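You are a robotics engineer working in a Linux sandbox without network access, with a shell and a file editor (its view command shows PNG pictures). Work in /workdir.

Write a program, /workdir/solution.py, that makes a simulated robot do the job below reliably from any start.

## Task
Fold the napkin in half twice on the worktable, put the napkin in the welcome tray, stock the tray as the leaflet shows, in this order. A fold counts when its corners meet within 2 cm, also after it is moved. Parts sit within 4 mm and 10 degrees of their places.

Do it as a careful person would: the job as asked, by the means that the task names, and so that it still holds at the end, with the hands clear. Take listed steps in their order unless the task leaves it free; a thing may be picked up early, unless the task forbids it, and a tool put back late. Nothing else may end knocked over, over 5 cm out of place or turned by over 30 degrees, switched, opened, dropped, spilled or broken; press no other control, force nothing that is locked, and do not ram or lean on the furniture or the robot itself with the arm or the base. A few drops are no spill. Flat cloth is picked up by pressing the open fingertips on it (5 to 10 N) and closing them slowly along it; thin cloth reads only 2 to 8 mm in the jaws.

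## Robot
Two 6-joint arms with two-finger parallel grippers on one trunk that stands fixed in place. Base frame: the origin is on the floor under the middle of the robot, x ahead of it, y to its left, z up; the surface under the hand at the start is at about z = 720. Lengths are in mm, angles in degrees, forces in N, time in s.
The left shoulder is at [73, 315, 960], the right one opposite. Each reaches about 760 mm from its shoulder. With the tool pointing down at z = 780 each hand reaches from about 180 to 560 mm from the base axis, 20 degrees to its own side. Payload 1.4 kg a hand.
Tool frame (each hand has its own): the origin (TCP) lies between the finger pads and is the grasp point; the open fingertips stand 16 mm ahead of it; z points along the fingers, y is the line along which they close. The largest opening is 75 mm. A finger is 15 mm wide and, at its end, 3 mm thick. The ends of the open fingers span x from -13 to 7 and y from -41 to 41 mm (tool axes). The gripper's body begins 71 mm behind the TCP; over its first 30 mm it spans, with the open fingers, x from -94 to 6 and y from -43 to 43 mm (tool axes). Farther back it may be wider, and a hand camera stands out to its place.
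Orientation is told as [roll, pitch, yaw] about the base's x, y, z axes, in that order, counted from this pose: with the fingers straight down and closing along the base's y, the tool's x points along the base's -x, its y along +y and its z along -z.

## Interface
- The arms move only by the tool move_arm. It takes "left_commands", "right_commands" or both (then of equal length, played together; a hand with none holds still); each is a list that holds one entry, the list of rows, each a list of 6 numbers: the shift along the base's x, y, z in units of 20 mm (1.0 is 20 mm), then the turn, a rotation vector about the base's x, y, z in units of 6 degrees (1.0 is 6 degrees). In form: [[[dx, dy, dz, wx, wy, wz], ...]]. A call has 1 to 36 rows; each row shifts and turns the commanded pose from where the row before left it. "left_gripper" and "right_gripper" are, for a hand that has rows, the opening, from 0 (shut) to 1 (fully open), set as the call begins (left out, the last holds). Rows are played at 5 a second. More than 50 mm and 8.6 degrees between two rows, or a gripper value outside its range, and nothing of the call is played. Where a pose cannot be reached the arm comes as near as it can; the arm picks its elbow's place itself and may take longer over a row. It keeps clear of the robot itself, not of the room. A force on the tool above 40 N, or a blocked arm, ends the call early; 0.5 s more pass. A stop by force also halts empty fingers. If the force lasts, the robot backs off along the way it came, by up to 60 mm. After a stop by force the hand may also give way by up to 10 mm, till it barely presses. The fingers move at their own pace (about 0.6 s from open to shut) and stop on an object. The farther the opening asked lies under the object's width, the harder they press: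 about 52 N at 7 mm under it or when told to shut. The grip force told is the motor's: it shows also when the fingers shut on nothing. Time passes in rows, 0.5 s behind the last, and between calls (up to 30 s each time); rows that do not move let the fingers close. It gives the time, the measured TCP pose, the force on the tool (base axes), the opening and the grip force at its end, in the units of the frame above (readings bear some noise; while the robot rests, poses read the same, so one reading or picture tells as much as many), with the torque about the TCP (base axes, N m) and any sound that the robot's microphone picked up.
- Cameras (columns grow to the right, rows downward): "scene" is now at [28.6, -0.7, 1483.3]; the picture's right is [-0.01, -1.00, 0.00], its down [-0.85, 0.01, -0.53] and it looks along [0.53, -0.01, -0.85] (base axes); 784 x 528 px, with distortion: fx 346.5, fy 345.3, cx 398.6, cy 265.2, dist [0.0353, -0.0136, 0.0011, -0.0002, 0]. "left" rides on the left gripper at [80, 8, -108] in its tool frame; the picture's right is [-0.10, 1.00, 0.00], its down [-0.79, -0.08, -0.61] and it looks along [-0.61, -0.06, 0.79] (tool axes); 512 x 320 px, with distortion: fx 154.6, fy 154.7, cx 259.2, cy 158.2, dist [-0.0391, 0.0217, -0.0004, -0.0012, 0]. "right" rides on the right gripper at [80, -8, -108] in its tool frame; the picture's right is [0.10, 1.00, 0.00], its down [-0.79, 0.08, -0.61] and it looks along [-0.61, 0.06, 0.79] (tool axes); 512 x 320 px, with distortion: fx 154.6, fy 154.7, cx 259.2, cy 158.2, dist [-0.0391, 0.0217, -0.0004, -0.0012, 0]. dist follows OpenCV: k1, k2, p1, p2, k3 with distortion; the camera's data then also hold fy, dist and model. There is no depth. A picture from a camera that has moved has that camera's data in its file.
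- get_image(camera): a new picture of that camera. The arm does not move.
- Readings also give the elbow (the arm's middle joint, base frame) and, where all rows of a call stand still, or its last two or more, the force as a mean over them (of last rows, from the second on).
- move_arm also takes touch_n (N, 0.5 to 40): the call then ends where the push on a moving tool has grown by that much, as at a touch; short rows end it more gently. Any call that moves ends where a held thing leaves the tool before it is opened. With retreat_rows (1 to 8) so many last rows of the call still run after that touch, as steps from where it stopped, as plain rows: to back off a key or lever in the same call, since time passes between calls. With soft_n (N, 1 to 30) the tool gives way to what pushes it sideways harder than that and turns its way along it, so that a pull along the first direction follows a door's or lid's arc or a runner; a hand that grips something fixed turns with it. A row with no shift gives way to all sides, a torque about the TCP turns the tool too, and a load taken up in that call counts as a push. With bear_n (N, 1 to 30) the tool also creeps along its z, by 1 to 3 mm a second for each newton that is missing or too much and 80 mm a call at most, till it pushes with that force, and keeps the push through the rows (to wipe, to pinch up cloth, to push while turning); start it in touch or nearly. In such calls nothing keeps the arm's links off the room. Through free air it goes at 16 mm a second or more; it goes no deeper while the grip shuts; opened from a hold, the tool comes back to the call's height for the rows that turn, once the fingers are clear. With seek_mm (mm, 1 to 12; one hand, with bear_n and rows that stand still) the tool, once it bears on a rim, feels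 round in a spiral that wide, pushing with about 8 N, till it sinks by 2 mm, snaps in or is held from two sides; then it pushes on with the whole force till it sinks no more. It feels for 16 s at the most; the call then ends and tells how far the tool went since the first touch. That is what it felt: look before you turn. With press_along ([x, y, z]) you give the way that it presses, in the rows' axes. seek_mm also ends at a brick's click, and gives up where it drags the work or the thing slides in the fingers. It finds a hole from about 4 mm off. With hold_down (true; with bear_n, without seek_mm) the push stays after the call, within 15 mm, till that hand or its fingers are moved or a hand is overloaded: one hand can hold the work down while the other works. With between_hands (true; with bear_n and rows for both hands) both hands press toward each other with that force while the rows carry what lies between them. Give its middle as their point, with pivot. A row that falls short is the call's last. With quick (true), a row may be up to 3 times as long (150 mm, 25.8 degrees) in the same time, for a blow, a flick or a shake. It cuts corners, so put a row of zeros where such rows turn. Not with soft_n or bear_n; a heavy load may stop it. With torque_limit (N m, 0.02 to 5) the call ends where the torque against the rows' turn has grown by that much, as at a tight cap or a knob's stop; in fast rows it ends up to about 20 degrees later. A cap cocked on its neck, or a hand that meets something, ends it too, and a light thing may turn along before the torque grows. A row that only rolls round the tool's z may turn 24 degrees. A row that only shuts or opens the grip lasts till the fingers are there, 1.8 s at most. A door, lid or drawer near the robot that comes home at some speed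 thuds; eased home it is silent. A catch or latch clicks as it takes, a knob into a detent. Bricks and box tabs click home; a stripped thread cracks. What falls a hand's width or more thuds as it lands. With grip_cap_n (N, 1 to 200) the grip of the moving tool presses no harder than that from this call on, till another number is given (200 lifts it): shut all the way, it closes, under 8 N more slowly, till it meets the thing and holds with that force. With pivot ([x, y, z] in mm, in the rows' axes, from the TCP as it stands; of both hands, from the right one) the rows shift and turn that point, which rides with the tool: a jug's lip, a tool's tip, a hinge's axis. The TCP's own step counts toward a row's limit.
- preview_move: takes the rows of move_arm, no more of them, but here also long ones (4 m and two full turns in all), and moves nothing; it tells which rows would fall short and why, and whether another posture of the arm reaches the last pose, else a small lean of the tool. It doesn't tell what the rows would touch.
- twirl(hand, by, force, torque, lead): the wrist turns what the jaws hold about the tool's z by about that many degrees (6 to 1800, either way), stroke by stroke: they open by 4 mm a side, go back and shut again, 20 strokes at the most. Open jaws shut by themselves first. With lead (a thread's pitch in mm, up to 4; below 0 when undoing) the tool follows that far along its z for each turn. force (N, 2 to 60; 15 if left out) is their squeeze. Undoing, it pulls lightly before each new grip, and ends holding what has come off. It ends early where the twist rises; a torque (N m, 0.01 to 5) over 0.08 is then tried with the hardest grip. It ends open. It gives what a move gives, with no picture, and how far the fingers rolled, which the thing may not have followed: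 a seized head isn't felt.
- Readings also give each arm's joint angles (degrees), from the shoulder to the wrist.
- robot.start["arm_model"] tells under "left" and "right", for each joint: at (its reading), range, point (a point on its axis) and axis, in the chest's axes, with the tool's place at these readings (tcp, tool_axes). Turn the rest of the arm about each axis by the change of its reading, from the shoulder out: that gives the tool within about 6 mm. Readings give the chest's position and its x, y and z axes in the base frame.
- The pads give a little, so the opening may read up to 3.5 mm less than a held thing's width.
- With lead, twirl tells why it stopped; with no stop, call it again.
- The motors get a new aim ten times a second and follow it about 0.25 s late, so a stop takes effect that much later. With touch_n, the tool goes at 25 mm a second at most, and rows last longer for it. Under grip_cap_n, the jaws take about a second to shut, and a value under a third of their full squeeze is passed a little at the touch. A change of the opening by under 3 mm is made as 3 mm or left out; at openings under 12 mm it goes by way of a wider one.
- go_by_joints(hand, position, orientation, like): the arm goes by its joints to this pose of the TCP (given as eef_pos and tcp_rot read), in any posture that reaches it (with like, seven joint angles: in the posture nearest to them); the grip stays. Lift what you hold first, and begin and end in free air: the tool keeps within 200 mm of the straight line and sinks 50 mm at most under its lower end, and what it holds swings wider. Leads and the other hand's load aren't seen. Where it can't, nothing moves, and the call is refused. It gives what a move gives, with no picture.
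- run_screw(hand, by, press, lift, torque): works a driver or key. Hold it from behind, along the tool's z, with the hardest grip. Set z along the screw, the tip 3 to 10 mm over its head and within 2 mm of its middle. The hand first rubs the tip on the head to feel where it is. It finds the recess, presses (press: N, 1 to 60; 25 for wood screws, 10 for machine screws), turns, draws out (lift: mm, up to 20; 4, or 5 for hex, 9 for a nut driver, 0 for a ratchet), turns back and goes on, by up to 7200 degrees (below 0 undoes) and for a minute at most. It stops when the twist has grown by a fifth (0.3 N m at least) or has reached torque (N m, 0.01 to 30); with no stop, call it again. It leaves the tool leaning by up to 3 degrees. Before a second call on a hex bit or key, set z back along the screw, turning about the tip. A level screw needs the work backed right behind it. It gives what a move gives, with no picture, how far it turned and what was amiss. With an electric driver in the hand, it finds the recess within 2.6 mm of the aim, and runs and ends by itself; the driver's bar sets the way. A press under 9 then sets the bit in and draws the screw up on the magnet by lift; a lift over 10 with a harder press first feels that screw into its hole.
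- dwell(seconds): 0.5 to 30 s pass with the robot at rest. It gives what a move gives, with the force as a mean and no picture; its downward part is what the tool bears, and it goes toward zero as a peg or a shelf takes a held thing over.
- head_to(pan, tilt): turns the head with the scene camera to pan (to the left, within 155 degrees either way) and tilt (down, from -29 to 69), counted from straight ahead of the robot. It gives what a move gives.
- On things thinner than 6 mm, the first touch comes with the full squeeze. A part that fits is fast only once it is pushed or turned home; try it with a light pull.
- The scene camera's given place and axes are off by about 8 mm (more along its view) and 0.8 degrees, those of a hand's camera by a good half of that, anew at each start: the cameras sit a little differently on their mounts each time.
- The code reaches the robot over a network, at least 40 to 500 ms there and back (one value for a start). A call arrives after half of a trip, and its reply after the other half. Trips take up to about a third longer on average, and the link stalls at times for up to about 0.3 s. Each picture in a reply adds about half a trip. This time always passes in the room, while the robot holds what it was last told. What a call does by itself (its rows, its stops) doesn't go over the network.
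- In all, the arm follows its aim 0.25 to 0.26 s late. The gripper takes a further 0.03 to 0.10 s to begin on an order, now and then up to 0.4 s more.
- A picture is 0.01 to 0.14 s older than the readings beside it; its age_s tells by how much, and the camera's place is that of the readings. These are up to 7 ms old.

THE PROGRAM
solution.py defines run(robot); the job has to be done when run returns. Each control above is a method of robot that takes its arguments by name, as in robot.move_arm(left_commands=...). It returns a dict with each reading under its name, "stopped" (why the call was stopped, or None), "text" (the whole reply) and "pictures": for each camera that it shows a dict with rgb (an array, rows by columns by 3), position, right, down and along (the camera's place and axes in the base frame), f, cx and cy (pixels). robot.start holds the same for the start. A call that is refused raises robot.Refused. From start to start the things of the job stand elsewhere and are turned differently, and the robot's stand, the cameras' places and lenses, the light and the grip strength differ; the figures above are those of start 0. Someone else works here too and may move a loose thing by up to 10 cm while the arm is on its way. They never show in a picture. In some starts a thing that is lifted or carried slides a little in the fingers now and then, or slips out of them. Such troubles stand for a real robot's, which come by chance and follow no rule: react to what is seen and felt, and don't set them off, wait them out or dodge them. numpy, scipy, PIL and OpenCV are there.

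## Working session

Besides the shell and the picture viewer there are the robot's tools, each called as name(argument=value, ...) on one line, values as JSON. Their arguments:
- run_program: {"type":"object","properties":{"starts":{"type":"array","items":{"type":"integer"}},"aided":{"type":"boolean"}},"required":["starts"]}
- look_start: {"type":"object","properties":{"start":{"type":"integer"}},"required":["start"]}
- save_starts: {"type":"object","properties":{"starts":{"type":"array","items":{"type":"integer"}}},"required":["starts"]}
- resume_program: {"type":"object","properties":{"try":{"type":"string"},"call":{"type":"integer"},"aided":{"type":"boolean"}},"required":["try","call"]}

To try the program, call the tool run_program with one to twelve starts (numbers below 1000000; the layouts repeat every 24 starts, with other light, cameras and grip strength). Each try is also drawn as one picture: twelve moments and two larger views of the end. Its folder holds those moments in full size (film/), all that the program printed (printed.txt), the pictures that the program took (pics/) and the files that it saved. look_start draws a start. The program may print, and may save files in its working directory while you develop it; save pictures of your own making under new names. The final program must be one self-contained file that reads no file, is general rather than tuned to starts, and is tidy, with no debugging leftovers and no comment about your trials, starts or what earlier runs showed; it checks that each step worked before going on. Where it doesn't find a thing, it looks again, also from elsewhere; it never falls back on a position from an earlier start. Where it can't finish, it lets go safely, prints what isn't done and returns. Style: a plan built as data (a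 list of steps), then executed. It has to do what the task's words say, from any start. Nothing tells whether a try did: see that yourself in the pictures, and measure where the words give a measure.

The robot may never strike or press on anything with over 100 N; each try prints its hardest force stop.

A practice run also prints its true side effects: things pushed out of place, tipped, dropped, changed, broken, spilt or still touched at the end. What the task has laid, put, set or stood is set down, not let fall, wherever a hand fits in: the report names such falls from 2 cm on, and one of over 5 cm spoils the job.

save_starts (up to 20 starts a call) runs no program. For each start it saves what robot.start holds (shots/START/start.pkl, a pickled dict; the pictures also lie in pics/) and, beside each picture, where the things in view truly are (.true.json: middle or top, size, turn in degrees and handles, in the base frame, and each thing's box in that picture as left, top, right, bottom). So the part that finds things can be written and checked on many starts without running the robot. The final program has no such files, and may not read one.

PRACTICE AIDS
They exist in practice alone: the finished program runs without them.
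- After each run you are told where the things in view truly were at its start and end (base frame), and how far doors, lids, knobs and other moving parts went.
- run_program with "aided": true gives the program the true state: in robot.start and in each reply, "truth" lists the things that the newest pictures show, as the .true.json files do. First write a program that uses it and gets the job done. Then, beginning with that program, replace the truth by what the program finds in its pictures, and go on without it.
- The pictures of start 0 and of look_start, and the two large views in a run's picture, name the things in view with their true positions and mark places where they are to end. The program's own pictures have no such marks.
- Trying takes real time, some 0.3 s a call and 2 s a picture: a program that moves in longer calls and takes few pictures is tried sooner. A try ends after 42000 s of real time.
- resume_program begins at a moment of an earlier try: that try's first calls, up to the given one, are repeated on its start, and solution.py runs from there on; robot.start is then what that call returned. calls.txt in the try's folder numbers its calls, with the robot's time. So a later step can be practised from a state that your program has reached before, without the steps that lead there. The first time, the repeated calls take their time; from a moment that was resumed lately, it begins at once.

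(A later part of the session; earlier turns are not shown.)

```bash
cd /workdir/dev; cat src/c_arms.py src/d_room.py src/e_tray.py | head -c 29000
```

```text
# ---------------------------------------------------------------- the arms

FULL_OPENING = 75.0
TIP = 16.0
SHORT = 'a hand fell short of its way'
# A joint stops this far short of its command, held by friction.
SLACK = np.radians([0.33, 1.12, 0.88, 0.7, 0.56, 0.62])
# In small steps: how far it stops short after turning back, how far it slips on when it does not,
# and the scatter of both.
SLACK_BACK = np.radians([0.24, 1.04, 0.82, 0.62, 0.55, 0.55])
SLIP = np.radians([0.02, 0.03, 0.17, 0.14, 0.08, 0.15])
SCATTER_BACK = np.radians([0.11, 0.33, 0.28, 0.2, 0.14, 0.16])
SCATTER_ON = np.radians([0.11, 0.15, 0.2, 0.2, 0.16, 0.15])
# How far a joint gives way, in radians for a newton millimetre.
GIVE = np.radians([0.72, 0.72, 0.72, 3.0, 3.2, 3.0]) / 1000
# The outlines of the two fingertips in the right hand's picture, in pixels from their apexes,
# and where such an apex is on the tool.
TIP_OUTLINES = [np.array([[-1, 4.3], [-3.2, 4.6], [-6.8, 8.1], [-17.2, 20], [-27.7, 28], [-1.1, 28], [-0.2, 20], [-0.2, 4.6]]),
                np.array([[1.3, 4.3], [-0.5, 4.6], [-1.8, 8.3], [-3.2, 12.3], [-3.6, 28], [23.3, 28], [15.3, 20], [3.1, 4.6]])]
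TIP_APEXES = np.array([[8.4, -38.8, 17.8], [8.4, 38.8, 17.8]])
# Spheres (x, y, z, radius) in the tool's frame: a shut finger, and the rest of the hand with its camera.
FINGER = np.array([[x, r, z, r] for z, back, r in ((14, 2, 2), (7, -8, 2.3), (0, -14, 2.8), (-10, -22, 3.5), (-20, -29, 4.5),
                                                  (-32, -38, 6), (-46, -58, 8), (-60, -80, 11))
                   for x in np.linspace(back, 7 - r, int((7 - back) / (2 * r + 3)) + 2)])
HAND = np.array([[x, y, -87, 17] for x in (-78, -44, -10) for y in (-28, 0, 28)]
                + [[-44, 0, -125, 40], [-66, 0, -166, 42], [-22, 0, -166, 42], [-44, 0, -205, 45]]
                + [[25, 0, -135, 12], [55, 0, -125, 12], [86, 0, -116, 21]])


def find_tip(image, outline, expected):
    """The pixel of a fingertip's apex, dark before a bright ground, and how well it matches."""
    apex = np.array([27 if outline[:, 0].mean() < 0 else 16, 4])
    shape = np.zeros((30 * 8, 44 * 8), np.uint8)
    cv2.fillPoly(shape, [np.round((outline + apex + 0.5) * 8 - 0.5).astype(np.int32)], 255)
    shape = blur(cv2.resize(shape, (44, 30), interpolation=cv2.INTER_AREA), 0.9)
    u, v = np.round(expected - apex - 14).astype(int)
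    score = cv2.matchTemplate(-np.clip(image[v:v + 58, u:u + 72], 70, 160), shape, cv2.TM_CCOEFF_NORMED)
    _, top, _, at = cv2.minMaxLoc(cv2.resize(score, None, fx=10, fy=10, interpolation=cv2.INTER_CUBIC))
    return np.array([u, v]) + apex + (np.array(at) - 4.5) / 10, top


class Arm:
    """One arm: its readings, and what the pictures have taught about where it truly is."""

    def __init__(self, name, start):
        self.name, self.side = name, (1 if name == 'left' else -1)
        self.chain = Chain(start['arm_model'][name], np.array(start['chest position']))
        self.update(start)
        self.lag = np.zeros(6)
        camera = View(start['pictures'][name])
        p, R = self.read
        self.camera = camera.placed(R.T @ (camera.p - p), R.T @ camera.R)
        self.mount = np.zeros(3)
        self.backdrops, self.tips = [], [(None, 0.0)] * 2
        self.fixes = []
        self.weights = None

    def update(self, reply):
        roll, pitch, yaw = reply[self.name + '_tcp_rot']
        self.read = np.array(reply[self.name + '_eef_pos'], float), tool(yaw, -pitch, roll)
        q = np.radians(reply[self.name + '_joint angles'])[JOINTS]
        exact = self.chain.solve(self.read, -3)
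        self.q = exact if exact is not None and np.abs(exact - q).max() < 0.01 else q
        self.opening = reply[self.name + '_opening']
        self.squeeze = reply[self.name + '_finger_force']
        self.force = np.array(reply[self.name + '_contact_force'], float)

    def fit_mount(self, rgb):
        """Shifts the camera on the tool so that the open fingertips are where its pictures show them."""
        self.backdrops.append(rgb[..., 0].astype(np.float32))
        images = self.backdrops[-1], np.percentile(self.backdrops, 85, axis=0).astype(np.float32)
        outlines = TIP_OUTLINES if self.side < 0 else [o * [-1, 1] for o in TIP_OUTLINES[::-1]]
        for i, expected in enumerate(self.camera.project(TIP_APEXES)):
            found = [find_tip(image, outlines[i], expected) for image in images]
            self.tips[i] = max(found + [self.tips[i]], key=lambda tip: tip[1])
        if self.tip_match > 0.8:
            tips = np.array([uv for uv, _ in self.tips])
            self.mount = least_squares(lambda m: np.r_[(self.camera.moved(m).project(TIP_APEXES) - tips).ravel() / 0.3, m / 5],
                                       np.zeros(3)).x
            self.weights = None

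    @property
    def tip_match(self):
        return min(match for _, match in self.tips)

    def _features(self, pose):
        return np.concatenate([pose[0] / 220, pose[1][:, 2] / 0.9, pose[1][:, 0] / 2.0])

    def _plane(self, pose):
        return turn(np.radians(bearing(pose[0] - self.chain.base)) * Z)

    @staticmethod
    def _kernel(a, b):
        d = ((a[:, None] - b[None]) ** 2).sum(-1)
        parts = np.stack([np.ones_like(d), np.exp(-d / 2), np.exp(-d / 0.08)])
        spread = np.array([[6, 7, 0.8]] * 3 + [np.radians([3.5, 1.0, 0.12])] * 3)
        return np.tensordot(spread ** 2, parts, 1)

    def _learn(self):
        """Gaussian-process regression of the true pose's offset from the read one."""
        fixes, offsets, noise = self.fixes[-80:], [], []
        for age, (read, seen, spread) in enumerate(fixes[::-1]):
            R = seen.R @ self.camera.R.T
            lever = -R @ (self.camera.p + self.mount)
            S = self._plane(read).T
            offsets.append(np.r_[S @ (seen.p + lever - read[0]), S @ turn_of(R @ read[1].T)])
            T = np.block([[S, S @ np.cross(np.eye(3), lever).T], [np.zeros((3, 3)), S]])
            stale = np.r_[[1.0] * 3, np.radians([0.15] * 3)] * min(age, 1)
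            noise.append(np.diag(T @ spread @ T.T) * (1 if age else 0.3) + stale ** 2)
        self.places = np.array([self._features(read) for read, _, _ in fixes[::-1]])
        K = self._kernel(self.places, self.places)
        self.weights = np.array([np.linalg.solve(K[k] + np.diag(np.array(noise)[:, k]), np.array(offsets)[:, k])
                                 for k in range(6)])

    def _offset(self, read):
        if not self.fixes:
            return np.zeros(3), np.eye(3)
        if self.weights is None:
            self._learn()
        e = (self._kernel(self._features(read)[None], self.places)[:, 0] * self.weights).sum(1)
        S = self._plane(read)
        return S @ e[:3], turn(S @ e[3:])

    def to_true(self, read):
        shift, spin = self._offset(read)
        return read[0] + shift, spin @ read[1]

    def to_read(self, pose):
        read = pose
        for _ in range(3):
            shift, spin = self._offset(read)
            read = pose[0] - shift, spin.T @ pose[1]
        return read

    @property
    def pose(self):
        return self.to_true(self.read)

    def joints(self, pose, margin=3.0):
        return self.chain.solve(self.to_read(pose), margin)

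    def view_from(self, pose, view):
        return view.placed(pose[0] + pose[1] @ (self.camera.p + self.mount), pose[1] @ self.camera.R)

    def shape(self, q, opening):
        """Spheres that fill the hand and the forearm: their middles and radii."""
        read_p, read_R, P, _ = self.chain.frames(q)
        p, R = self.to_true((read_p, read_R))
        fingers = FINGER + [0, opening / 2, 0, 0]
        hand = np.vstack([fingers, fingers * [1, -1, 1, 1], HAND])
        forearm = P[3] + np.linspace(0, 1, 7)[:, None] * (P[2] - P[3])
        return np.vstack([p + hand[:, :3] @ R.T, forearm]), np.r_[hand[:, 3], [48.0] * 7]

    def along_line(self, *poses):
        """The joints' track for straight moves through the poses."""
        track, a = [self.q], self.pose
        for b in poses:
            n = int(max(norm(b[0] - a[0]) / 20, angle_between(a[1], b[1]) / 6)) + 1
            for t in np.arange(1, n + 1) / n:
                q = self.joints(blend(a, b, t), 4.0 if t < 1 else 1.0)
                if q is not None:
                    track.extend(np.linspace(track[-1], q, int(np.abs(q - track[-1]).max() / 0.2) + 2)[1:])
            if q is None:
                raise Trouble(f'the {self.name} hand cannot reach {b[0].round()}')
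            a = b
        return np.array(track)

    def along_joints(self, *stops):
        """The joints' track for even turns through the given joint angles."""
        track = [self.q]
        for q in stops:
            track.extend(np.linspace(track[-1], q, int(np.abs(q - track[-1]).max() / 0.08) + 2)[1:])
        return np.array(track)

    def effort(self, track, pace):
        """For each point of a track, the rows that it takes to get there."""
        poses = [self.chain.pose(q) for q in track]
        steps = [max(norm(b[0] - a[0]) / pace, angle_between(a[1], b[1]) / min(6.0, 0.3 * pace), 1e-6)
                 for a, b in zip(poses, poses[1:])]
        return np.r_[0, np.cumsum(steps)]

    def commands(self, track, pressing):
        """The joint commands that make the joints follow a track in spite of their friction."""
        lead = self.lag if pressing else np.clip(self.lag, -1.35 * SLACK, 1.35 * SLACK)
        held, commands = track[0].copy(), [track[0] + self.lag]
        for q in track[1:]:
            moving = np.abs(q - held) > np.radians(0.04)
            way = np.sign(q - held)
            lead = np.where(moving & (way * lead < 0.7 * SLACK), way * SLACK, lead)
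            held = np.where(moving, q, held)
            commands.append(np.clip(q + lead, self.chain.low + 0.004, self.chain.high - 0.004))
        return np.array(commands)

    def strain(self, q, force):
        """How far the joint commands must lead for the tool to push with a force."""
        at, _, P, A = self.chain.frames(q)
        return GIVE * (np.cross(A, at - P) @ force)

    def fine_command(self, goal, stiffness):
        """The joint command for a last small correction. Only joints that do more good than harm take part."""
        p, R = self.to_read(goal)
        at, Rat, P, A = self.chain.frames(self.q)
        J = np.vstack([np.cross(A, at - P).T, A.T]) * stiffness[:, None]
        e = np.r_[p - at, turn_of(R @ Rat.T)] * stiffness
        choices = []
        for used in itertools.product((False, True), repeat=6):
            K = J * used
            step = np.linalg.solve(K.T @ K + 300 * np.eye(6), K.T @ e)
            onward = step * self.lag > 0.6 * SLACK_BACK * np.abs(step)
            scatter = K * np.where(onward, SCATTER_ON, SCATTER_BACK)
            choices.append((norm(e - K @ step) ** 2 + 0.7 * (scatter ** 2).sum(), step, onward))
        _, step, onward = min(choices, key=lambda c: c[0])
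        way = np.sign(step)
        back = way * (SLACK_BACK + 0.5 * np.clip(way * self.lag + SLACK_BACK, -0.006, 0.002))
        lead = np.where(onward, self.lag - way * np.minimum(SLIP, 0.5 * np.abs(step)), back)
        return self.q + step + np.where(step == 0, self.lag, lead)


def resampled(track, marks, at):
    return np.array([np.interp(at, marks, column) for column in track.T]).T


def rows_between(poses):
    return np.array([np.r_[(b[0] - a[0]) / 20, np.degrees(turn_of(b[1] @ a[1].T)) / 6] for a, b in zip(poses, poses[1:])])


class Body:
    """The robot: moves in true poses, and pictures with their true cameras."""

    def __init__(self, robot):
        self.robot = robot
        self.left, self.right = Arm('left', robot.start), Arm('right', robot.start)
        self.arms = (self.left, self.right)

    def call(self, control, **arguments):
        try:
            reply = getattr(self.robot, control)(**arguments)
        except self.robot.Refused as refusal:
            raise Trouble(f'{control} was refused: {refusal}')
        if 'left_eef_pos' in reply:
            for arm in self.arms:
                arm.update(reply)
        return reply

    def picture(self, camera):
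        return View(self.call('get_image', camera=camera)['pictures'][camera])

    def play(self, tracks, pace=35.0, rest=1, grips=None, push=None, pressing=False, loaded=False, **options):
        """Plays joint tracks together, at about `pace` mm a row. Returns why they ended early, if they did.

        The force `push` is built up in the rows of `rest`. With `pressing` a push that the hands already exert is kept.
        `loaded` hands may be held back by what they touch.
        """
        efforts = {arm: arm.effort(track, pace) for arm, track in tracks.items()}
        n = int(np.ceil(1.2 * max(e[-1] for e in efforts.values())))
        t = np.linspace(0, 1, n + 1)
        t = np.r_[t - 0.1 * np.sin(2 * np.pi * t) * min(1, 6 / n), np.ones(rest)]
        paths = {arm: resampled(track, efforts[arm], t * efforts[arm][-1]) for arm, track in tracks.items()}
        commands = {arm: arm.commands(path, pressing) for arm, path in paths.items()}
        if push is not None:
            for arm, c in commands.items():
                c[-rest:] += np.linspace(0, 1, rest + 1)[1:, None] * arm.strain(tracks[arm][-1], push)
        while True:
            rows = {arm: rows_between([arm.chain.pose(q) for q in c]) for arm, c in commands.items()}
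            too_long = np.flatnonzero(np.any([(np.linalg.norm(r[:, :3], axis=1) > 2.4) | (np.linalg.norm(r[:, 3:], axis=1) > 1.4)
                                              for r in rows.values()], axis=0))
            if not len(too_long):
                break
            commands = {arm: np.insert(c, too_long + 1, (c[too_long] + c[too_long + 1]) / 2, axis=0) for arm, c in commands.items()}
        count = len(next(iter(rows.values())))
        for part in np.array_split(np.arange(count), (count + 35) // 36):
            arguments = {arm.name + '_commands': [r[part].tolist()] for arm, r in rows.items()}
            arguments.update({arm.name + '_gripper': float(np.clip(g / FULL_OPENING, 0, 1)) for arm, g in (grips or {}).items()})
            reply = self.call('move_arm', **arguments, **options)
            if reply['stopped'] or 'out of reach' in reply['text']:
                for arm in tracks:
                    arm.lag = np.zeros(6)
                return reply['stopped'] or SHORT
        for arm in tracks:
            arm.lag = commands[arm][-1] - arm.q
            if not pressing and not loaded:
                steps = np.diff(paths[arm][max(n - 4, 0):n + 1], axis=0)
                last = steps.sum(0)
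                sure = (np.abs(last) > np.radians(1.0)) & (np.abs(steps).sum(0) < 1.01 * np.abs(last))
                give = np.radians(0.3)
                middle, half = np.where(sure, np.sign(last) * SLACK, 0), np.where(sure, give, SLACK + give)
                arm.lag = np.clip(arm.lag, middle - half, middle + half)
        return None

    def follow(self, tracks, **options):
        """Plays joint tracks that have to run to about their end."""
        why = self.play(tracks, **options)
        if why and (why != SHORT or any(norm(arm.chain.pose(track[-1])[0] - arm.read[0]) > 25 for arm, track in tracks.items())):
            raise Trouble(why)

    def move(self, ways, **options):
        """Straight moves through poses, for one arm or both."""
        self.follow({arm: arm.along_line(*poses) for arm, poses in ways.items()}, **options)

    def settle(self, goals, within=1.0, rounds=4, upright=0.5, degrees=1.5):
        """Small moves until the hands are at their goals. `upright` weighs errors in height."""
        stiffness = np.r_[1, 1, upright, [np.degrees(within / degrees)] * 3]
        for _ in range(rounds):
            errors = {arm: np.r_[goal[0] - arm.pose[0], turn_of(goal[1] @ arm.pose[1].T)] * stiffness
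                      for arm, goal in goals.items()}
            commands = {arm: arm.fine_command(goals[arm], stiffness) for arm, e in errors.items()
                        if max(norm(e[:3]), norm(e[3:])) > within}
            arguments = {}
            for arm, command in commands.items():
                path = np.linspace(arm.q + arm.lag, command, 3)
                if np.abs(path[-1] - path[0]).max() > 1e-4:
                    rows = rows_between([arm.chain.pose(q) for q in path[[0, 1, 2, 2]]])
                    arguments[arm.name + '_commands'] = [rows.tolist()]
            if not arguments:
                return
            stopped = self.call('move_arm', **arguments)['stopped']
            for arm, command in commands.items():
                arm.lag = np.zeros(6) if stopped else np.clip(command - arm.q, -2 * SLACK, 2 * SLACK)

    def grip(self, openings, rows=2, **options):
        arguments = {}
        for arm, opening in openings.items():
            arguments[arm.name + '_commands'] = [[[0.0] * 6] * rows]
            arguments[arm.name + '_gripper'] = float(np.clip(opening / FULL_OPENING, 0, 1))
        return self.call('move_arm', **arguments, **options)

    def look(self, arm, table, covered):
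        """A hand's picture with its true camera. Its match with the map teaches the arm where it is."""
        given = self.picture(arm.name)
        R = given.R @ arm.camera.R.T
        read = given.p - R @ arm.camera.p, R
        if arm.opening > FULL_OPENING - 0.5 and len(arm.backdrops) < 16:
            arm.fit_mount(given.rgb)
        guess = arm.view_from(arm.to_true(read), given)
        settled = len(arm.fixes) > 2
        view, fit, spread = table.locate(guess, covered, not arm.fixes)
        if arm.fixes and fit < 0.6 and not settled:
            view, fit, spread = table.locate(guess, covered, True)
        close = norm(view.p - guess.p) < 25 and angle_between(view.R, guess.R) < 3
        self.last_fit = fit, view, guess, spread
        if fit > 0.62 and (close or not settled or fit > 0.8):
            arm.fixes.append((read, view, spread * (0.3 / (1.1 - fit)) ** -2))
            arm.weights = None
        return arm.view_from(arm.to_true(read), given)
# ---------------------------------------------------------------- solids and clearances


@dataclass
class Solid:
    """A box, or a cylinder along its own z."""
    centre: np.ndarray
    axes: np.ndarray
    half: np.ndarray
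    round: bool = False

    def distance(self, points):
        c = np.abs((points - self.centre) @ self.axes)
        d = np.stack([np.hypot(c[..., 0], c[..., 1]), c[..., 2]], -1) - self.half[1:] if self.round else c - self.half
        return np.linalg.norm(np.maximum(d, 0), axis=-1) + np.minimum(d.max(-1), 0)

    def corners(self):
        return self.centre + (np.array(list(itertools.product((-1, 1), repeat=3))) * self.half) @ self.axes.T


def block(low, high):
    return Solid((np.array(low) + high) / 2, np.eye(3), (np.array(high) - low) / 2)


def furniture(table):
    """The robot's platform and the cabinets beside the table."""
    (near, right), (_, left) = table.low, table.high
    return [block([-300, -420, 600], [170, 420, 862]),
            block([near + 280, left, 600], [1500, 1500, 865]), block([near + 280, -1500, 600], [1500, right, 865])]


def clearance(spheres, solids):
    middles, radii = spheres
    return min([(solid.distance(middles) - radii).min() for solid in solids], default=1e3)


def gap_between(a, b):
    return (np.linalg.norm(a[0][:, None] - b[0][None], axis=-1) - a[1][:, None] - b[1][None]).min()


def hidden(view, table, solids):
    """The cells of the map that solids hide from a camera."""
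    mask = np.zeros(table.known.shape, np.uint8)
    for solid in solids:
        d = solid.corners() - view.p
        cells = ((view.p + d * (TABLE_Z - view.p[2]) / d[:, 2:])[:, :2] - table.low) / CELL
        cv2.fillConvexPoly(mask, cv2.convexHull(np.round(cells[:, ::-1]).astype(np.int32)), 1)
    return mask > 0
# ---------------------------------------------------------------- the tray

TRAY_HALF = np.array([114.0, 178.0])
RIM = 8.0
RIM_Z = 748.0
BED_Z = 726.0
BED_LONG = 214.0


@dataclass
class Tray:
    """The welcome tray. In its own axes x runs along the rack's rows and y points to the rack."""
    centre: np.ndarray
    yaw: float

    @property
    def axes(self):
        return turn(np.radians(self.yaw) * Z)

    def at(self, x, y, z):
        return at_height(self.centre + self.axes @ [x, y, 0], z)

    @property
    def bed(self):
        return self.at(0, RIM + BED_LONG / 2 - TRAY_HALF[1], BED_Z)

    def solids(self):
        w, h = TRAY_HALF
        boxes = [(-w, RIM - w, -h, h), (w - RIM, w, -h, h), (-w, w, -h, RIM - h), (-w, w, RIM + BED_LONG - h, h)]
        return [Solid(self.at((a + b) / 2, (c + d) / 2, (TABLE_Z + RIM_Z) / 2), self.axes, np.array([b - a, d - c, RIM_Z - TABLE_Z]) / 2)
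                for a, b, c, d in boxes]
```

```bash
cd /workdir/dev; cat src/g_cloth.py src/k_hands.py | head -c 29000
```

```text
# ---------------------------------------------------------------- seeing the napkin

NAPKIN = 288.0
CHECK = 27.0


@dataclass
class Bend:
    """A convex bend of an outline: its point, the ways along the outline from it, and its angle."""
    point: np.ndarray
    ahead: np.ndarray
    behind: np.ndarray
    angle: float
    index: int

    @property
    def inward(self):
        return heading(bearing(self.ahead) + self.angle / 2)

    @property
    def hold(self):
        """Where to pinch it, and the hand's yaw."""
        inset = np.clip(19 / np.tan(np.radians(self.angle / 2)), 15, 38)
        return self.point + inset * self.inward, bearing(self.inward)


@dataclass
class Cloth:
    """The napkin's outline on the table, counter-clockwise, a point every two millimetres.

    `weave` holds, for each point, four times the direction of the checks beside it as a complex number.
    """
    outline: np.ndarray
    weave: np.ndarray
    mask: np.ndarray
    points: np.ndarray = None
    redness: np.ndarray = None

    def phase(self, point, across):
        """How far a point lies beyond the middle of the nearest red stripe, counted along `across`."""
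        d = self.points - point
        weights = np.exp(-(d @ across / 20) ** 2 / 2 - (d @ np.cross(Z, across) / 25) ** 2 / 2)
        return -np.angle((weights * self.redness) @ np.exp(2j * np.pi * (d @ across) / CHECK)) * CHECK / (2 * np.pi)

    def on_border(self, points, across):
        """The points moved along `across` onto the nearest border between a red and a white stripe."""
        phases = np.array([self.phase(point, across) for point in points])
        border = np.sign(np.sin(2 * np.pi * phases / CHECK).sum()) * CHECK / 4
        return [point + wrap(border - phase, CHECK) * across for point, phase in zip(points, phases)]

    @property
    def area(self):
        return cv2.contourArea(self.outline[:, :2].astype(np.float32))

    @property
    def middle(self):
        m = cv2.moments(self.outline[:, :2].astype(np.float32))
        return np.array([m['m10'] / m['m00'], m['m01'] / m['m00'], TABLE_Z])

    def corners(self):
        """The corners of the four straight sides that fit the outline best: near right, far right, far left, near left."""
        box = cv2.boxPoints(cv2.minAreaRect(self.outline[:, :2].astype(np.float32))).astype(float)
        box = np.c_[box, np.full(4, TABLE_Z)]
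        box = box[np.argsort([bearing(p - box.mean(0)) for p in box])]
        sides = []
        for a, b in zip(box, np.roll(box, -1, axis=0)):
            u = unit(b - a)
            n = np.cross(Z, u)
            s, d = (self.outline - a) @ u, (self.outline - a) @ n
            near = (np.abs(s / norm(b - a) - 0.5) < 0.42) & (d < 0.4 * np.abs((box - a) @ n).max())
            slope, offset = np.polyfit(s[near], d[near], 1) if near.sum() > 5 else (0, 0)
            sides.append((a + offset * n, u + slope * n))
        return np.array([p + u * np.linalg.lstsq(np.c_[u, -v], q - p, rcond=None)[0][0]
                         for (p, u), (q, v) in zip(sides[-1:] + sides[:-1], sides)])

    def sides(self):
        """The lengths of the right, far, left and near side."""
        corners = self.corners()
        return np.linalg.norm(np.roll(corners, -1, axis=0) - corners, axis=1)

    def bluntness(self):
        """How far the outline stays from each corner."""
        return np.linalg.norm(self.corners()[:, None] - self.outline, axis=-1).min(1)

    def bends(self):
        n = 14
        ahead, behind = (np.roll(self.outline, k, axis=0) - self.outline for k in (-n, n))
        angles = np.degrees(np.arctan2(np.cross(ahead, behind)[:, 2], (ahead * behind).sum(1))) % 360
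        bends = []
        for i in np.flatnonzero((angles == ndimage.minimum_filter1d(angles, 2 * n + 1, mode='wrap')) & (angles < 165)):
            sides = [self.outline.take(i + way * np.arange(4, 24), axis=0, mode='wrap') for way in (1, -1)]
            u, v = (unit(side[10:].mean(0) - side[:10].mean(0)) for side in sides)
            along = np.linalg.lstsq(np.c_[u, -v], sides[1].mean(0) - sides[0].mean(0), rcond=None)[0][0]
            tip = sides[0].mean(0) + along * u - self.outline[i]
            bends.append(Bend(self.outline[i] + unit(tip) * min(norm(tip), 6), u, v, (bearing(v) - bearing(u)) % 360, i))
        return [bend for bend in bends if bend.angle < 165]

    def alignment(self, indices, way):
        """How well the checks beside these points of the outline follow a direction, from -1 to 1."""
        return (self.weave.take(indices, mode='wrap') * np.exp(-4j * np.radians(bearing(way)))).real.mean()

    def squareness(self, bend):
        """How much a bend looks like one of the napkin's own corners, from 0 to 1."""
        steps = np.arange(4, 24)
        aligned = min(self.alignment(bend.index + steps, bend.ahead), self.alignment(bend.index - steps, bend.behind))
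        return np.clip(aligned / 0.6, 0, 1) * np.clip((35 - abs(bend.angle - 88)) / 20, 0, 1)

    def hems(self):
        """Stretches of the outline between two bends as (merit, start, end). Long, straight ones along the checks are best."""
        found = []
        for a, b in itertools.permutations(self.bends(), 2):
            chord = b.point - a.point
            part = np.arange(a.index, a.index + (b.index - a.index) % len(self.outline)) % len(self.outline)
            if 110 < norm(chord) < 1.25 * NAPKIN and 2 * len(part) < 1.5 * norm(chord):
                off = np.abs((self.outline[part] - a.point) @ np.cross(Z, unit(chord)))
                merit = norm(chord) * (0.3 + 0.7 * self.alignment(part, chord)) - 2.5 * off.mean()
                merit += sum(50 * self.squareness(bend) - 0.4 * max(bend.angle - 100, 0) for bend in (a, b))
                found.append((merit - 3 * max(norm(chord) - NAPKIN - 14, 0), a, b))
        return sorted(found, key=lambda hem: -hem[0])

    def far_sides(self):
        """For a heap: pairs of bends, far enough apart for two hands, as (merit, right, left). The farthest are best."""
        return [(2 * (a.point[0] + b.point[0]), a, b) for a, b in itertools.permutations(self.bends(), 2)
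                if b.point[1] - a.point[1] > 105]


def find_cloth(view, table, ignored, height=TABLE_Z + 3):
    """The largest patch of red and white checks on the table, outside the `ignored` cells."""
    points = table.points + (height - TABLE_Z) * Z
    uv = view.project(points)
    L = logs(sample(view.rgb.astype(np.float32), uv))
    red, yellow = blur(L[..., 0] - L[..., 1], 0.5), blur(L[..., 1] - L[..., 2], 0.6)
    wood = table.known & view.shows(uv)
    paler = np.median(yellow[wood]) - yellow
    pale = (paler > 0.165) & (L.max(-1) > 3.7) & view.shows(uv) & ~ignored
    checks = shrink(pale & (red > np.median(red[wood]) + 0.3), 1)
    count, labels, stats, _ = cv2.connectedComponentsWithStats(shrink(grow(pale & grow(checks, 15), 1), 2).astype(np.uint8))
    if count < 2 or stats[1:, 4].max() * CELL ** 2 < 6000:
        raise Trouble('the napkin is not seen')
    mask = ndimage.binary_fill_holes(grow(labels == 1 + stats[1:, 4].argmax(), 2) & pale)
    fine = cv2.resize(blur(mask, 0.8), None, fx=2, fy=2) > 0.5
    contour = max(cv2.findContours(fine.astype(np.uint8), cv2.RETR_EXTERNAL, cv2.CHAIN_APPROX_NONE)[0], key=len)[:, 0]
    line = table.low + (contour[:, ::-1] - 0.5) * CELL / 2
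    line = ndimage.gaussian_filter1d(line, 1.5, axis=0, mode='wrap')
    if cv2.contourArea(line.astype(np.float32), True) < 0:
        line = line[::-1]
    marks = np.r_[0, np.cumsum(np.linalg.norm(np.diff(line, axis=0), axis=1))]
    line = resampled(line, marks, np.arange(0, marks[-1], 2))
    cells = tuple(np.clip((line - table.low) / CELL, 0, np.array(mask.shape) - 1).astype(int).T)
    inner = shrink(mask, 1)
    pattern = (red - blur(red * inner, 5) / (blur(inner, 5) + 1e-4)) * inner
    ways, power = np.arange(0, 180, 15), []
    for way in ways:
        phase = points @ heading(way) * 2 * np.pi / CHECK
        power.append(blur(blur(pattern * np.cos(phase), 6) ** 2 + blur(pattern * np.sin(phase), 6) ** 2, 4)[cells])
    weave = np.exp(4j * np.radians(ways)) @ power / (np.sum(power, axis=0) + 1e-9)
    weave /= np.abs(weave) + 0.15
    return Cloth(np.c_[line, np.full(len(line), TABLE_Z)], weave, mask, table.points[inner], pattern[inner])
# ---------------------------------------------------------------- moving about

# The point of the shut fingers that touches the table.
NIB = np.array([5.0, 0.0, 13.0])
TRAVEL_Z = 880.0
ARM_GAP = 36.0


def nib_of(pose):
    return pose[0] + pose[1] @ NIB


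def by_nib(point, R):
    return point - R @ NIB, R


class Worker:
    """The robot at its table: pictures, and ways through the room."""

    def __init__(self, robot):
        self.body = Body(robot)
        self.left, self.right = self.arms = self.body.arms
        self.head = self.table = self.covered = None

    def solids(self):
        return furniture(self.table) + self.things() if self.table else []

    def other(self, arm):
        return self.right if arm is self.left else self.left

    def leaned(self, arm, point, R, margin=7.0, least=-30, room=-1e3):
        """The pose with the nib at a point, leaned outward from `R` as little as reach and room allow."""
        axis = np.cross(unit(flat(point) - arm.chain.base), Z)
        for lean in sorted(range(least, 90, 5), key=abs):
            pose = by_nib(point, turn(np.radians(lean) * axis) @ R)
            q = arm.joints(pose, margin=margin)
            if q is not None and (room < 0 or clearance(arm.shape(q, 30), self.solids()) > room):
                return pose
        raise Trouble(f'the {arm.name} hand cannot reach {point.round()}')

    @staticmethod
    def gap(poses, opening):
        """How far hands at these poses are from each other."""
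        shapes = [arm.shape(arm.joints(pose, margin=1), opening) for arm, pose in poses.items()]
        return gap_between(*shapes) if len(shapes) > 1 else np.inf

    def raised(self, arm, pose, by):
        try:
            return self.leaned(arm, nib_of(pose) + by * Z, pose[1], 5.0, room=10.0)
        except Trouble:
            return self.leaned(arm, nib_of(pose) + by * Z, pose[1], 3.0)

    def tracks_apart(self, tracks):
        """Whether the arms keep clear of each other when they follow these tracks together."""
        shapes = []
        for arm in self.arms:
            track = tracks.get(arm, np.array([arm.q, arm.q]))
            marks = arm.effort(track, 40)
            shapes.append([arm.shape(q, arm.opening) for q in resampled(track, marks, np.linspace(0, marks[-1], 16))])
        gaps = [gap_between(*two) for two in zip(*shapes)]
        return min(gaps) > min(ARM_GAP + 12, gaps[0], gaps[-1]) - 4

    def way_over(self, arm, goal, aside):
        """A joint track to a pose, over everything that stands on the table, that comes in from `aside` mm to the arm's side."""
        ends = [arm.pose, goal] + [self.leaned(arm, nib_of(goal) + aside * arm.side * Y, goal[1], 3.0)] * (aside > 0)
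        for extra in (0, 40, 80, 130, 180):
            start, end, *beside = [self.raised(arm, pose, max(TRAVEL_Z + extra - nib_of(pose)[2], 0)) for pose in ends]
            over = arm.along_joints(*[arm.joints(pose, margin=1) for pose in (start, *beside, end)])
            if min(clearance(arm.shape(q, FULL_OPENING), self.solids()) for q in over[min(2, len(over) - 1)::2]) > 12:
                break
        down = [arm.joints(blend(end, goal, t), margin=1) for t in (0.5, 1)]
        return arm.along_joints(*over[1:], *[q for q in down if q is not None])

    def part_hands(self):
        """Moves the hands apart, one at a time, where they block each other."""
        for arm, attempt in itertools.product(self.arms, range(3)):
            other, moves = self.other(arm), []
            for way in map(unit, itertools.product((-1, 0, 1), (0, arm.side), (0, 1))):
                pose = shifted(arm.pose, 35 * way)
                q = arm.joints(pose)
                if q is not None and way.any() and clearance(arm.shape(q, arm.opening), self.solids()) > 3:
                    moves.append((gap_between(arm.shape(q, arm.opening), other.shape(other.q, other.opening)), q))
            for _, q in sorted(moves, key=lambda move: -move[0])[:5]:
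                if not self.body.play({arm: arm.along_joints(q)}, pace=15):
                    break

    def travel(self, goals, grips=None):
        try:
            self.go_over(goals, grips)
        except Trouble:
            self.part_hands()
            self.go_over(goals, grips)

    def go_over(self, goals, grips):
        """Takes hands to poses by their joints."""
        low = [arm for arm in goals if nib_of(arm.pose)[2] < TRAVEL_Z - 15]
        if low:
            self.body.move({arm: [self.raised(arm, arm.pose, TRAVEL_Z - nib_of(arm.pose)[2])] for arm in low}, rest=0)
        for aside in (0, 80, 160):
            tracks = {arm: self.way_over(arm, goal, aside) for arm, goal in goals.items()}
            if self.tracks_apart(tracks):
                return self.body.follow(tracks, pace=40, grips=grips)
            for a, b in itertools.permutations(goals, 2):
                if self.tracks_apart({a: tracks[a]}) and self.tracks_apart({a: tracks[a][[-1, -1]], b: tracks[b]}):
                    for arm in (a, b):
                        self.body.follow({arm: tracks[arm]}, pace=40, grips=grips and {arm: grips[arm]})
                    return None
        self.body.move({arm: [self.leaned(arm, nib_of(arm.pose) + 120 * arm.side * Y, arm.pose[1], 3.0)] for arm in goals})
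        self.body.follow({arm: self.way_over(arm, goal, 160) for arm, goal in goals.items()}, pace=40, grips=grips)

    def park(self, *arms):
        """Takes hands out of the head's view of the table."""
        goals = {arm: (np.array([150, arm.side * 555, 1000.0]), tool(arm.side * 70, 10)) for arm in arms or self.arms}
        goals = {arm: goal for arm, goal in goals.items() if norm(goal[0] - arm.pose[0]) > 40}
        if goals:
            self.travel(goals)

    def overview(self):
        return self.body.picture('scene').placed(self.head.p, self.head.R)

    def look(self, arm):
        return self.body.look(arm, self.table, self.covered)
```

```bash
cd /workdir/dev; cat hs.py p_lab3.py t42.py t41.py t35.py | head -c 29000
```

```text
"""dev harness: logging wrappers round the built module"""
import sys,pickle,time,os,traceback
sys.path.insert(0,'/workdir/dev')
import sol
from sol import *
np.set_printoptions(precision=1,suppress=True,linewidth=200)
_F=None; STATE=dict(n=0,t=0,truth=None,t0=time.time(),pics=[])
def log(*a):
    global _F
    if _F is None: _F=open('log.txt','w')
    _F.write(f"[{STATE['n']} {STATE['t']:.0f}s {time.time()-STATE['t0']:.0f}r] "+' '.join(str(x) for x in a)+'\n');_F.flush()
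_call=Body.call
def call(self,control,**k):
    r=_call(self,control,**k); STATE['n']+=1; STATE['t']=r.get('time_s',STATE['t'])
    if r.get('truth') is not None: STATE['truth']=r['truth']
    if control!='preview_move':
      for l in r['text'].split('\n'):
        if any(w in l for w in('reach','sound','touch','left the','slip','heard')): log('   !',l[:160])
    if r['stopped']: log('   stopped',r['stopped'])
    return r
Body.call=call
def truth(name):
    T=[t for t in STATE['truth'] or [] if t['name']==name and 'centre' in t]
    return T[0] if T else None
def ypl(R):
    a=Rotation.from_matrix(R@DOWN.T).as_euler('xyz',degrees=True); return np.array([a[2],-a[1],a[0]])
def keep(view,tag,**k):
    STATE['pics'].append(dict(n=STATE['n'],view=view,tag=tag,truth=STATE['truth'],**k))
_look=Body.look
def look(self,arm,*a,**k):
    v=_look(self,arm,*a,**k); fit,w,g,sp=self.last_fit
    log(f'  look {arm.name} fit {fit:.2f} innov',w.p-g.p,np.degrees(turn_of(w.R@g.R.T)),'resid',w.p-v.p,'at',arm.pose[0],ypl(arm.pose[1]),'mount',arm.mount,f'{arm.tip_match:.2f}')
    keep(v,arm.name,pose=arm.pose,read=arm.read,opening=arm.opening,fit=fit,raw=w)
    return v
Body.look=look
def dump(): pickle.dump(STATE['pics'],open('pics.pkl','wb'))
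def guarded(f):
    def run(robot):
        if 'arm_model' not in robot.start:
            pass
        try: f(robot)
        except Exception: log(traceback.format_exc()); print('EXC',traceback.format_exc()[-300:])
        finally: dump()
    return run

def setup(robot):
    """aided dev start: park, level, map in the true frame"""
    b=Body(robot)
    b.play({a:a.along_joints(a.joints(park(a))) for a in b.arms}); b.call('head_to',pan=0,tilt=58)
    head,mid=level_on_table(b.picture('scene'))
    off=flat(mid-[t for t in STATE['truth'] if t['name']=='worktable'][0]['top'][:2]); log('map off',off)
    head=head.moved(-off); M=TableMap(mid-off[:2])
    t=truth('welcome tray'); d=(M.points-t['centre'])@turn(np.radians(t['yaw'])*Z)
    cov=(abs(d[...,0])<140)&(abs(d[...,1])<200); M.add(head,cov)
    return b,head,M,cov
def park(a): return np.array([150,a.side*555,1000.]),tool(a.side*70,10)
def startno(): return int(os.getcwd().split('start')[-1])

def tsolids():
    if STATE.get('sid') is not STATE['all']: STATE['sid']=STATE['all']; STATE['sol']=_tsolids()
    return STATE['sol']
def _tsolids():
    out=[]
    for t in STATE['all']:
        if 'centre' in t and 'size' in t and t['name']!='napkin':
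            R=turn(np.radians(t['yaw'])*Z); h=np.array(t['size'])/2; c=np.array(t['centre'])
            if t.get('tilt',0)>45: h=np.array([h[2],h[2],h[0]]) if 'flask' not in t['name'] else np.array([45,45,20])
            if t['name']=='welcome tray': out+=Tray(c,t['yaw']).solids(); continue
            if 'leaflet' in t['name']: out.append(Solid(c+[50,0,0],R,h-[0,50,0])); continue
            out.append(Solid(c,R,h))
    return out
def aided(cls,robot):
    class W(cls):
        def things(s): return tsolids()
    globals()['W']=W; W.__qualname__='W'; W.__module__='hs'
    w=W(robot); w.park(); w.body.call('head_to',pan=0,tilt=58)
    head,mid=level_on_table(w.body.picture('scene')); STATE['all']=STATE['truth']
    off=flat(mid-[t for t in STATE['truth'] if t['name']=='worktable'][0]['top'][:2]); log('map off',off)
    w.head=head.moved(-off); w.table=M=TableMap(mid-off[:2])
    t=truth('welcome tray'); d=(M.points-t['centre'])@turn(np.radians(t['yaw'])*Z)
    w.covered=(abs(d[...,0])<122)&(abs(d[...,1])<186); M.add(w.head,w.covered)
    w.N=N=np.array(truth('napkin')['centre'])
    for d,z,yaw in [((-90,135),900,25),((-40,135),890,-10),((-100,125),800,-20)]:
        w.travel({a:w.leaned(a,at_height(N+[d[0],a.side*d[1],0],z),tool(-a.side*yaw)) for a in w.arms})
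        for a in w.arms: w.look(a)
    return w
def save(w,name):
    r=w.body.robot; w.body.robot=None; pickle.dump((w.__dict__,STATE['all']),open(name+'.pkl','wb')); w.body.robot=r; log('SAVED',name,'after call',STATE['n'])
def resumed(cls,robot,path):
    class W(cls):
        def things(s): return tsolids()
    w=W.__new__(W); w.__dict__,STATE['all']=pickle.load(open(path,'rb')); w.body.robot=robot; return w
def nap(tag=''):
    t=truth('napkin')
    if t: log('NAP',tag,t['top_z'],t['lies_open'],np.array(t['own_corners']).astype(int).tolist())
    return t
if hasattr(sol,'Worker'):
    _ov=Worker.overview
    def ov(s):
        v=_ov(s); keep(v,'scene'); nap(); return v
    Worker.overview=ov
    _gr=Body.grip
    def gr(s,o,*a,**k):
        r=_gr(s,o,*a,**k); log('  grip',*[f'{x.name} {x.opening} {x.squeeze}N nib {nib_of(x.pose)} {ypl(x.pose[1])} F {x.force}' for x in o]); return r
    Body.grip=gr
def variant():
    L=open('/workdir/dev/variants.txt').read().strip().split('\n'); open('/workdir/dev/variants.txt','w').write('\n'.join(L[1:])); log('VARIANT',L[0]); return eval(L[0])
def OC(): return np.array(truth('napkin')['own_corners'],float)
def gaps():
    oc=OC(); return [round(norm(oc[i]-oc[j])) for i,j in ((0,1),(2,3),(1,2),(3,0),(0,2),(1,3))]
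def hooks(w):
    def hook(tag,pinches=None):
        if tag=='plan':
            STATE['pics'][-1]['poses']=[p.pose for p in pinches.values()]; log('PLAN',[(p.point.round(),round(p.yaw),p.lean) for p in pinches.values()]); return
        log('  ',tag,*[f'{a.name[0]} open {a.opening} nib {nib_of(a.pose)}' for a in w.arms])
        if tag in('hang','over','down'): w.overview(); STATE['pics'][-1]['tag']=tag
        if tag in ('hang',):
            for a in w.arms:
                if a.opening<74 or nib_of(a.pose)[2]<740: keep(w.body.picture(a.name),'h'+tag)
    sol.HOOK=hook
def see(w,tag):
    c=w.see_cloth(); STATE['pics'][-1]['cloth']=c; log('SEE',tag,'area',round(c.area/NAPKIN**2,2),'sides',c.sides().round(),'true',truth('napkin')['lies_open'],gaps(),OC()[:,2]-720); return c
def ccw():
    oc=OC(); oc[:,2]=720; return oc[np.argsort([bearing(p-oc.mean(0)) for p in oc])]

def ttray():
    t=[t for t in STATE['all'] if t['name']=='welcome tray' and 'centre' in t][0]; return Tray(np.array(t['centre']),t['yaw'])
def old_resumed(cls,robot,path,start):
    w=resumed(cls,robot,path); s=pickle.load(open(f'/workdir/shots/{start}/start.pkl','rb'))
    for a in w.arms:
        a.chain=Chain(s['arm_model'][a.name],np.array(s['chest position'])); a.weights=None
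    w.body.call('dwell',seconds=.5); return w
import sys; sys.path.insert(0,'/workdir/dev')
from hs import *
import random
def hk(w):
    def hook(tag,a=None):
        if tag=='plan':
            STATE['pics'][-1]['poses']=[p.pose for p in a.values()]; STATE['pics'][-1]['P']=dict(P); STATE['pics'][-1]['pinches']=list(a.values()); log('PLAN',[(p.point.round(),round(p.yaw),p.lean,p.opening) for p in a.values()]); STATE['P']=a; return
        if tag=='style': return
        if tag=='note': log('NOTE',a); return
        if tag in('pressed','shut','lifted'): log('  ',tag,*[f'{x.name[0]} open {x.opening} sq {x.squeeze} off {nib_of(x.pose)-p.point} F {x.force}' for x,p in STATE['P'].items()]); return
        if w.stage and tag in('hang',): w.overview(); STATE['pics'][-1].update(tag='hang',stage=w.stage); log('HANG',w.stage,gaps(),OC()[:,2]-720)
    sol.HOOK=hook
def look_at(w,tag):
    c=see(w,tag); STATE['pics'][-1].update(stage=w.stage,what=tag,grips=list(w.grips)); return c
def from_tray(w):
    A=w.right; oc=OC(); c=oc[oc[:,2].argmax()]; T=ttray(); p=at_height(c+36*unit(flat(T.bed-c)),729)
    for k in range(5):
        Q=w.choose_pinches({A:Pinch(p,bearing(p-A.chain.base),34,press=5)},80)
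        if Q: break
        p=p+12*unit(flat(T.bed-p))
    way=heading(100); place=w.free_places()[0]; end=place+120*way; start=end-250*way
    w.lay(first([Q and w.plan_lay(Q,[start+380*Z,start+330*Z,(start+end)/2+160*Z,end+5*Z],Y)],'no way from tray'))
def late(): return time.time()-STATE['t0']>LIMIT
def cycle(w,rng):
    P.update(op1=rng.choice([44,62]),f1=8,side1=rng.choice([1,1,-1]),close1=rng.choice([0,2]),close2=rng.choice([0,5]),bias=rng.choice([0,0,3]),cap=rng.choice([8,60]),at=rng.choice([.5,.56]))
    log('CYCLE',{k:P[k] for k in('op1','side1','close1','close2','bias','cap','at')}); w.stage=0; best=0; stale=0
    for i in range(10):
        c=look_at(w,'spread')
        if len(w.grips)==2 and w.lies_open(c) and c.bluntness().max()<14: break
        if late(): return
        stale=0 if c.area>best+2500 or c.area>.7*NAPKIN**2 else stale+1; best=max(best,c.area); one=stale==2
        if one: best=0
        P.update(op=rng.choice([36,38]),close=rng.choice([0,2]),unpinch=rng.choice([0,1])); P['out']={36:6,38:11}[P['op']]
        try: w.spread_once(c,one)
        except Trouble as e: log('TROUBLE',e,[a.opening for a in w.arms])
    else: return
    w.stage=1; w.fold_once(c); c=look_at(w,'fold1')
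    if sorted(gaps())[1]>32:
        w.stage=0; w.lay(first(w.unfold_strip(c),'no unfold')); return
    save(w,f'half{STATE["n"]}'); w.stage=2; w.fold_again(c); c=look_at(w,'fold2')
    if max(gaps())<48:
        save(w,f'quarter{STATE["n"]}'); w.stage=3; w.put_in_tray(c,ttray()); w.park(); w.overview(); STATE['pics'][-1].update(stage=3,what='tray')
        log('SEE tray',gaps(),((OC()-ttray().bed)@ttray().axes).round().tolist()); w.stage=0
        if time.time()-STATE['t0']<LIMIT-600: from_tray(w)
        else: return True
    elif not late():
        w.stage=0; m=OC().mean(0); w.lay(first(w.unfold_by(at_height(m+42*unit(flat(c.middle-m)),723)),'no unfold'))
LIMIT=2500
@guarded
def run(robot):
    w=aided(NapkinWork,robot); hk(w); rng=random.Random(startno())
    while not late():
        try:
            if cycle(w,rng): break
        except Trouble as e: log('TROUBLE',e,traceback.format_exc().split('\n')[-6:-3])
        dump()
from vw import *
import re
for r in sorted(glob.glob(f'/workdir/runs/{sys.argv[1]}_*')):
    L=[p for p in load(r.split('/')[-1]) if p.get('what')]; o=r[-3:]+': '
    for p in L:
        t=tr(p,'napkin'); oc=np.array(t['own_corners']); g=[round(norm(oc[i]-oc[j])) for i,j in ((0,1),(2,3),(1,2),(3,0),(0,2),(1,3))]
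        if p['what']=='spread':
            o+=f"{int(t['lies_open']*100)}"
            if 'pinches' in p:
                q=p['pinches']; P=p['P']; k=q[0].opening
                o+=('1' if len(q)==1 else '')+('-o ' if k==50 else f"-p{P['out']}{'l'*(P['close']>0)}{'u'*P['unpinch']} " if k==P['op'] else f"-F{k}{'l'*(P['close1']>0)}s{P['side1']} ")
            else: o+='? '
        elif p['what']=='fold1': o+=f"H{sorted(g)[:2]} "
        else: o+=f"{p['what']}{g} "
    print(o)
from vw import *
import os
ims=[]; S=int(os.environ.get('S',250))
for r in sys.argv[2:]:
  for p in load(r):
    if p['tag'] not in sys.argv[1].split(','): continue
    v=p['view']
    if v.rgb.shape[0]>400:
        t=tr(p,'napkin'); H=int(os.environ.get('H',170)); im=top(p,np.array(t['centre']),H,1.0)
    else: im=cv2.resize(v.rgb[60:260,156:356],(400,400),interpolation=cv2.INTER_CUBIC)
    im=cv2.resize(im,(S,S),interpolation=cv2.INTER_AREA); cv2.putText(im,f"{r[:3]} {p['n']}",(2,11),0,.4,(0,60,0),1); ims.append(im)
sheet(ims,int(os.environ.get('C',6)))
from vw import *
import os
ims=[]; S=int(os.environ.get('S',150))
for r in sys.argv[2:]:
  for p in load(r):
    if p.get('what') not in sys.argv[1].split(',') and p['tag']+str(p.get('stage')) not in sys.argv[1].split(','): continue
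    v=p['view']; t=tr(p,'napkin')
    if v.rgb.shape[0]>400:
        c=np.array(t['centre']); H=int(os.environ.get('H',190)); im=top(p,c,H,1.0)
        for pose in p.get('poses',[]):
            n=nib_of(pose); f=lambda k:(int(c[1]+H-k[1]),int(c[0]+H-k[0])); cv2.line(im,f(n-25*pose[1][:,1]),f(n+25*pose[1][:,1]),(0,255,0),3)
        lab=f"{r[-3:]} {p['n']} "+(f"{p['cloth'].area/NAPKIN**2:.2f}" if 'cloth' in p else '')
    else: im=cv2.resize(v.rgb[50:270,146:366],(380,380),interpolation=cv2.INTER_CUBIC); lab=f"{r[-3:]} {p['n']}"
    im=cv2.resize(im,(S,S),interpolation=cv2.INTER_AREA); cv2.putText(im,lab,(2,11),0,.4,(0,60,0),1); ims.append(im)
sheet(ims,int(os.environ.get('C',9)))
```

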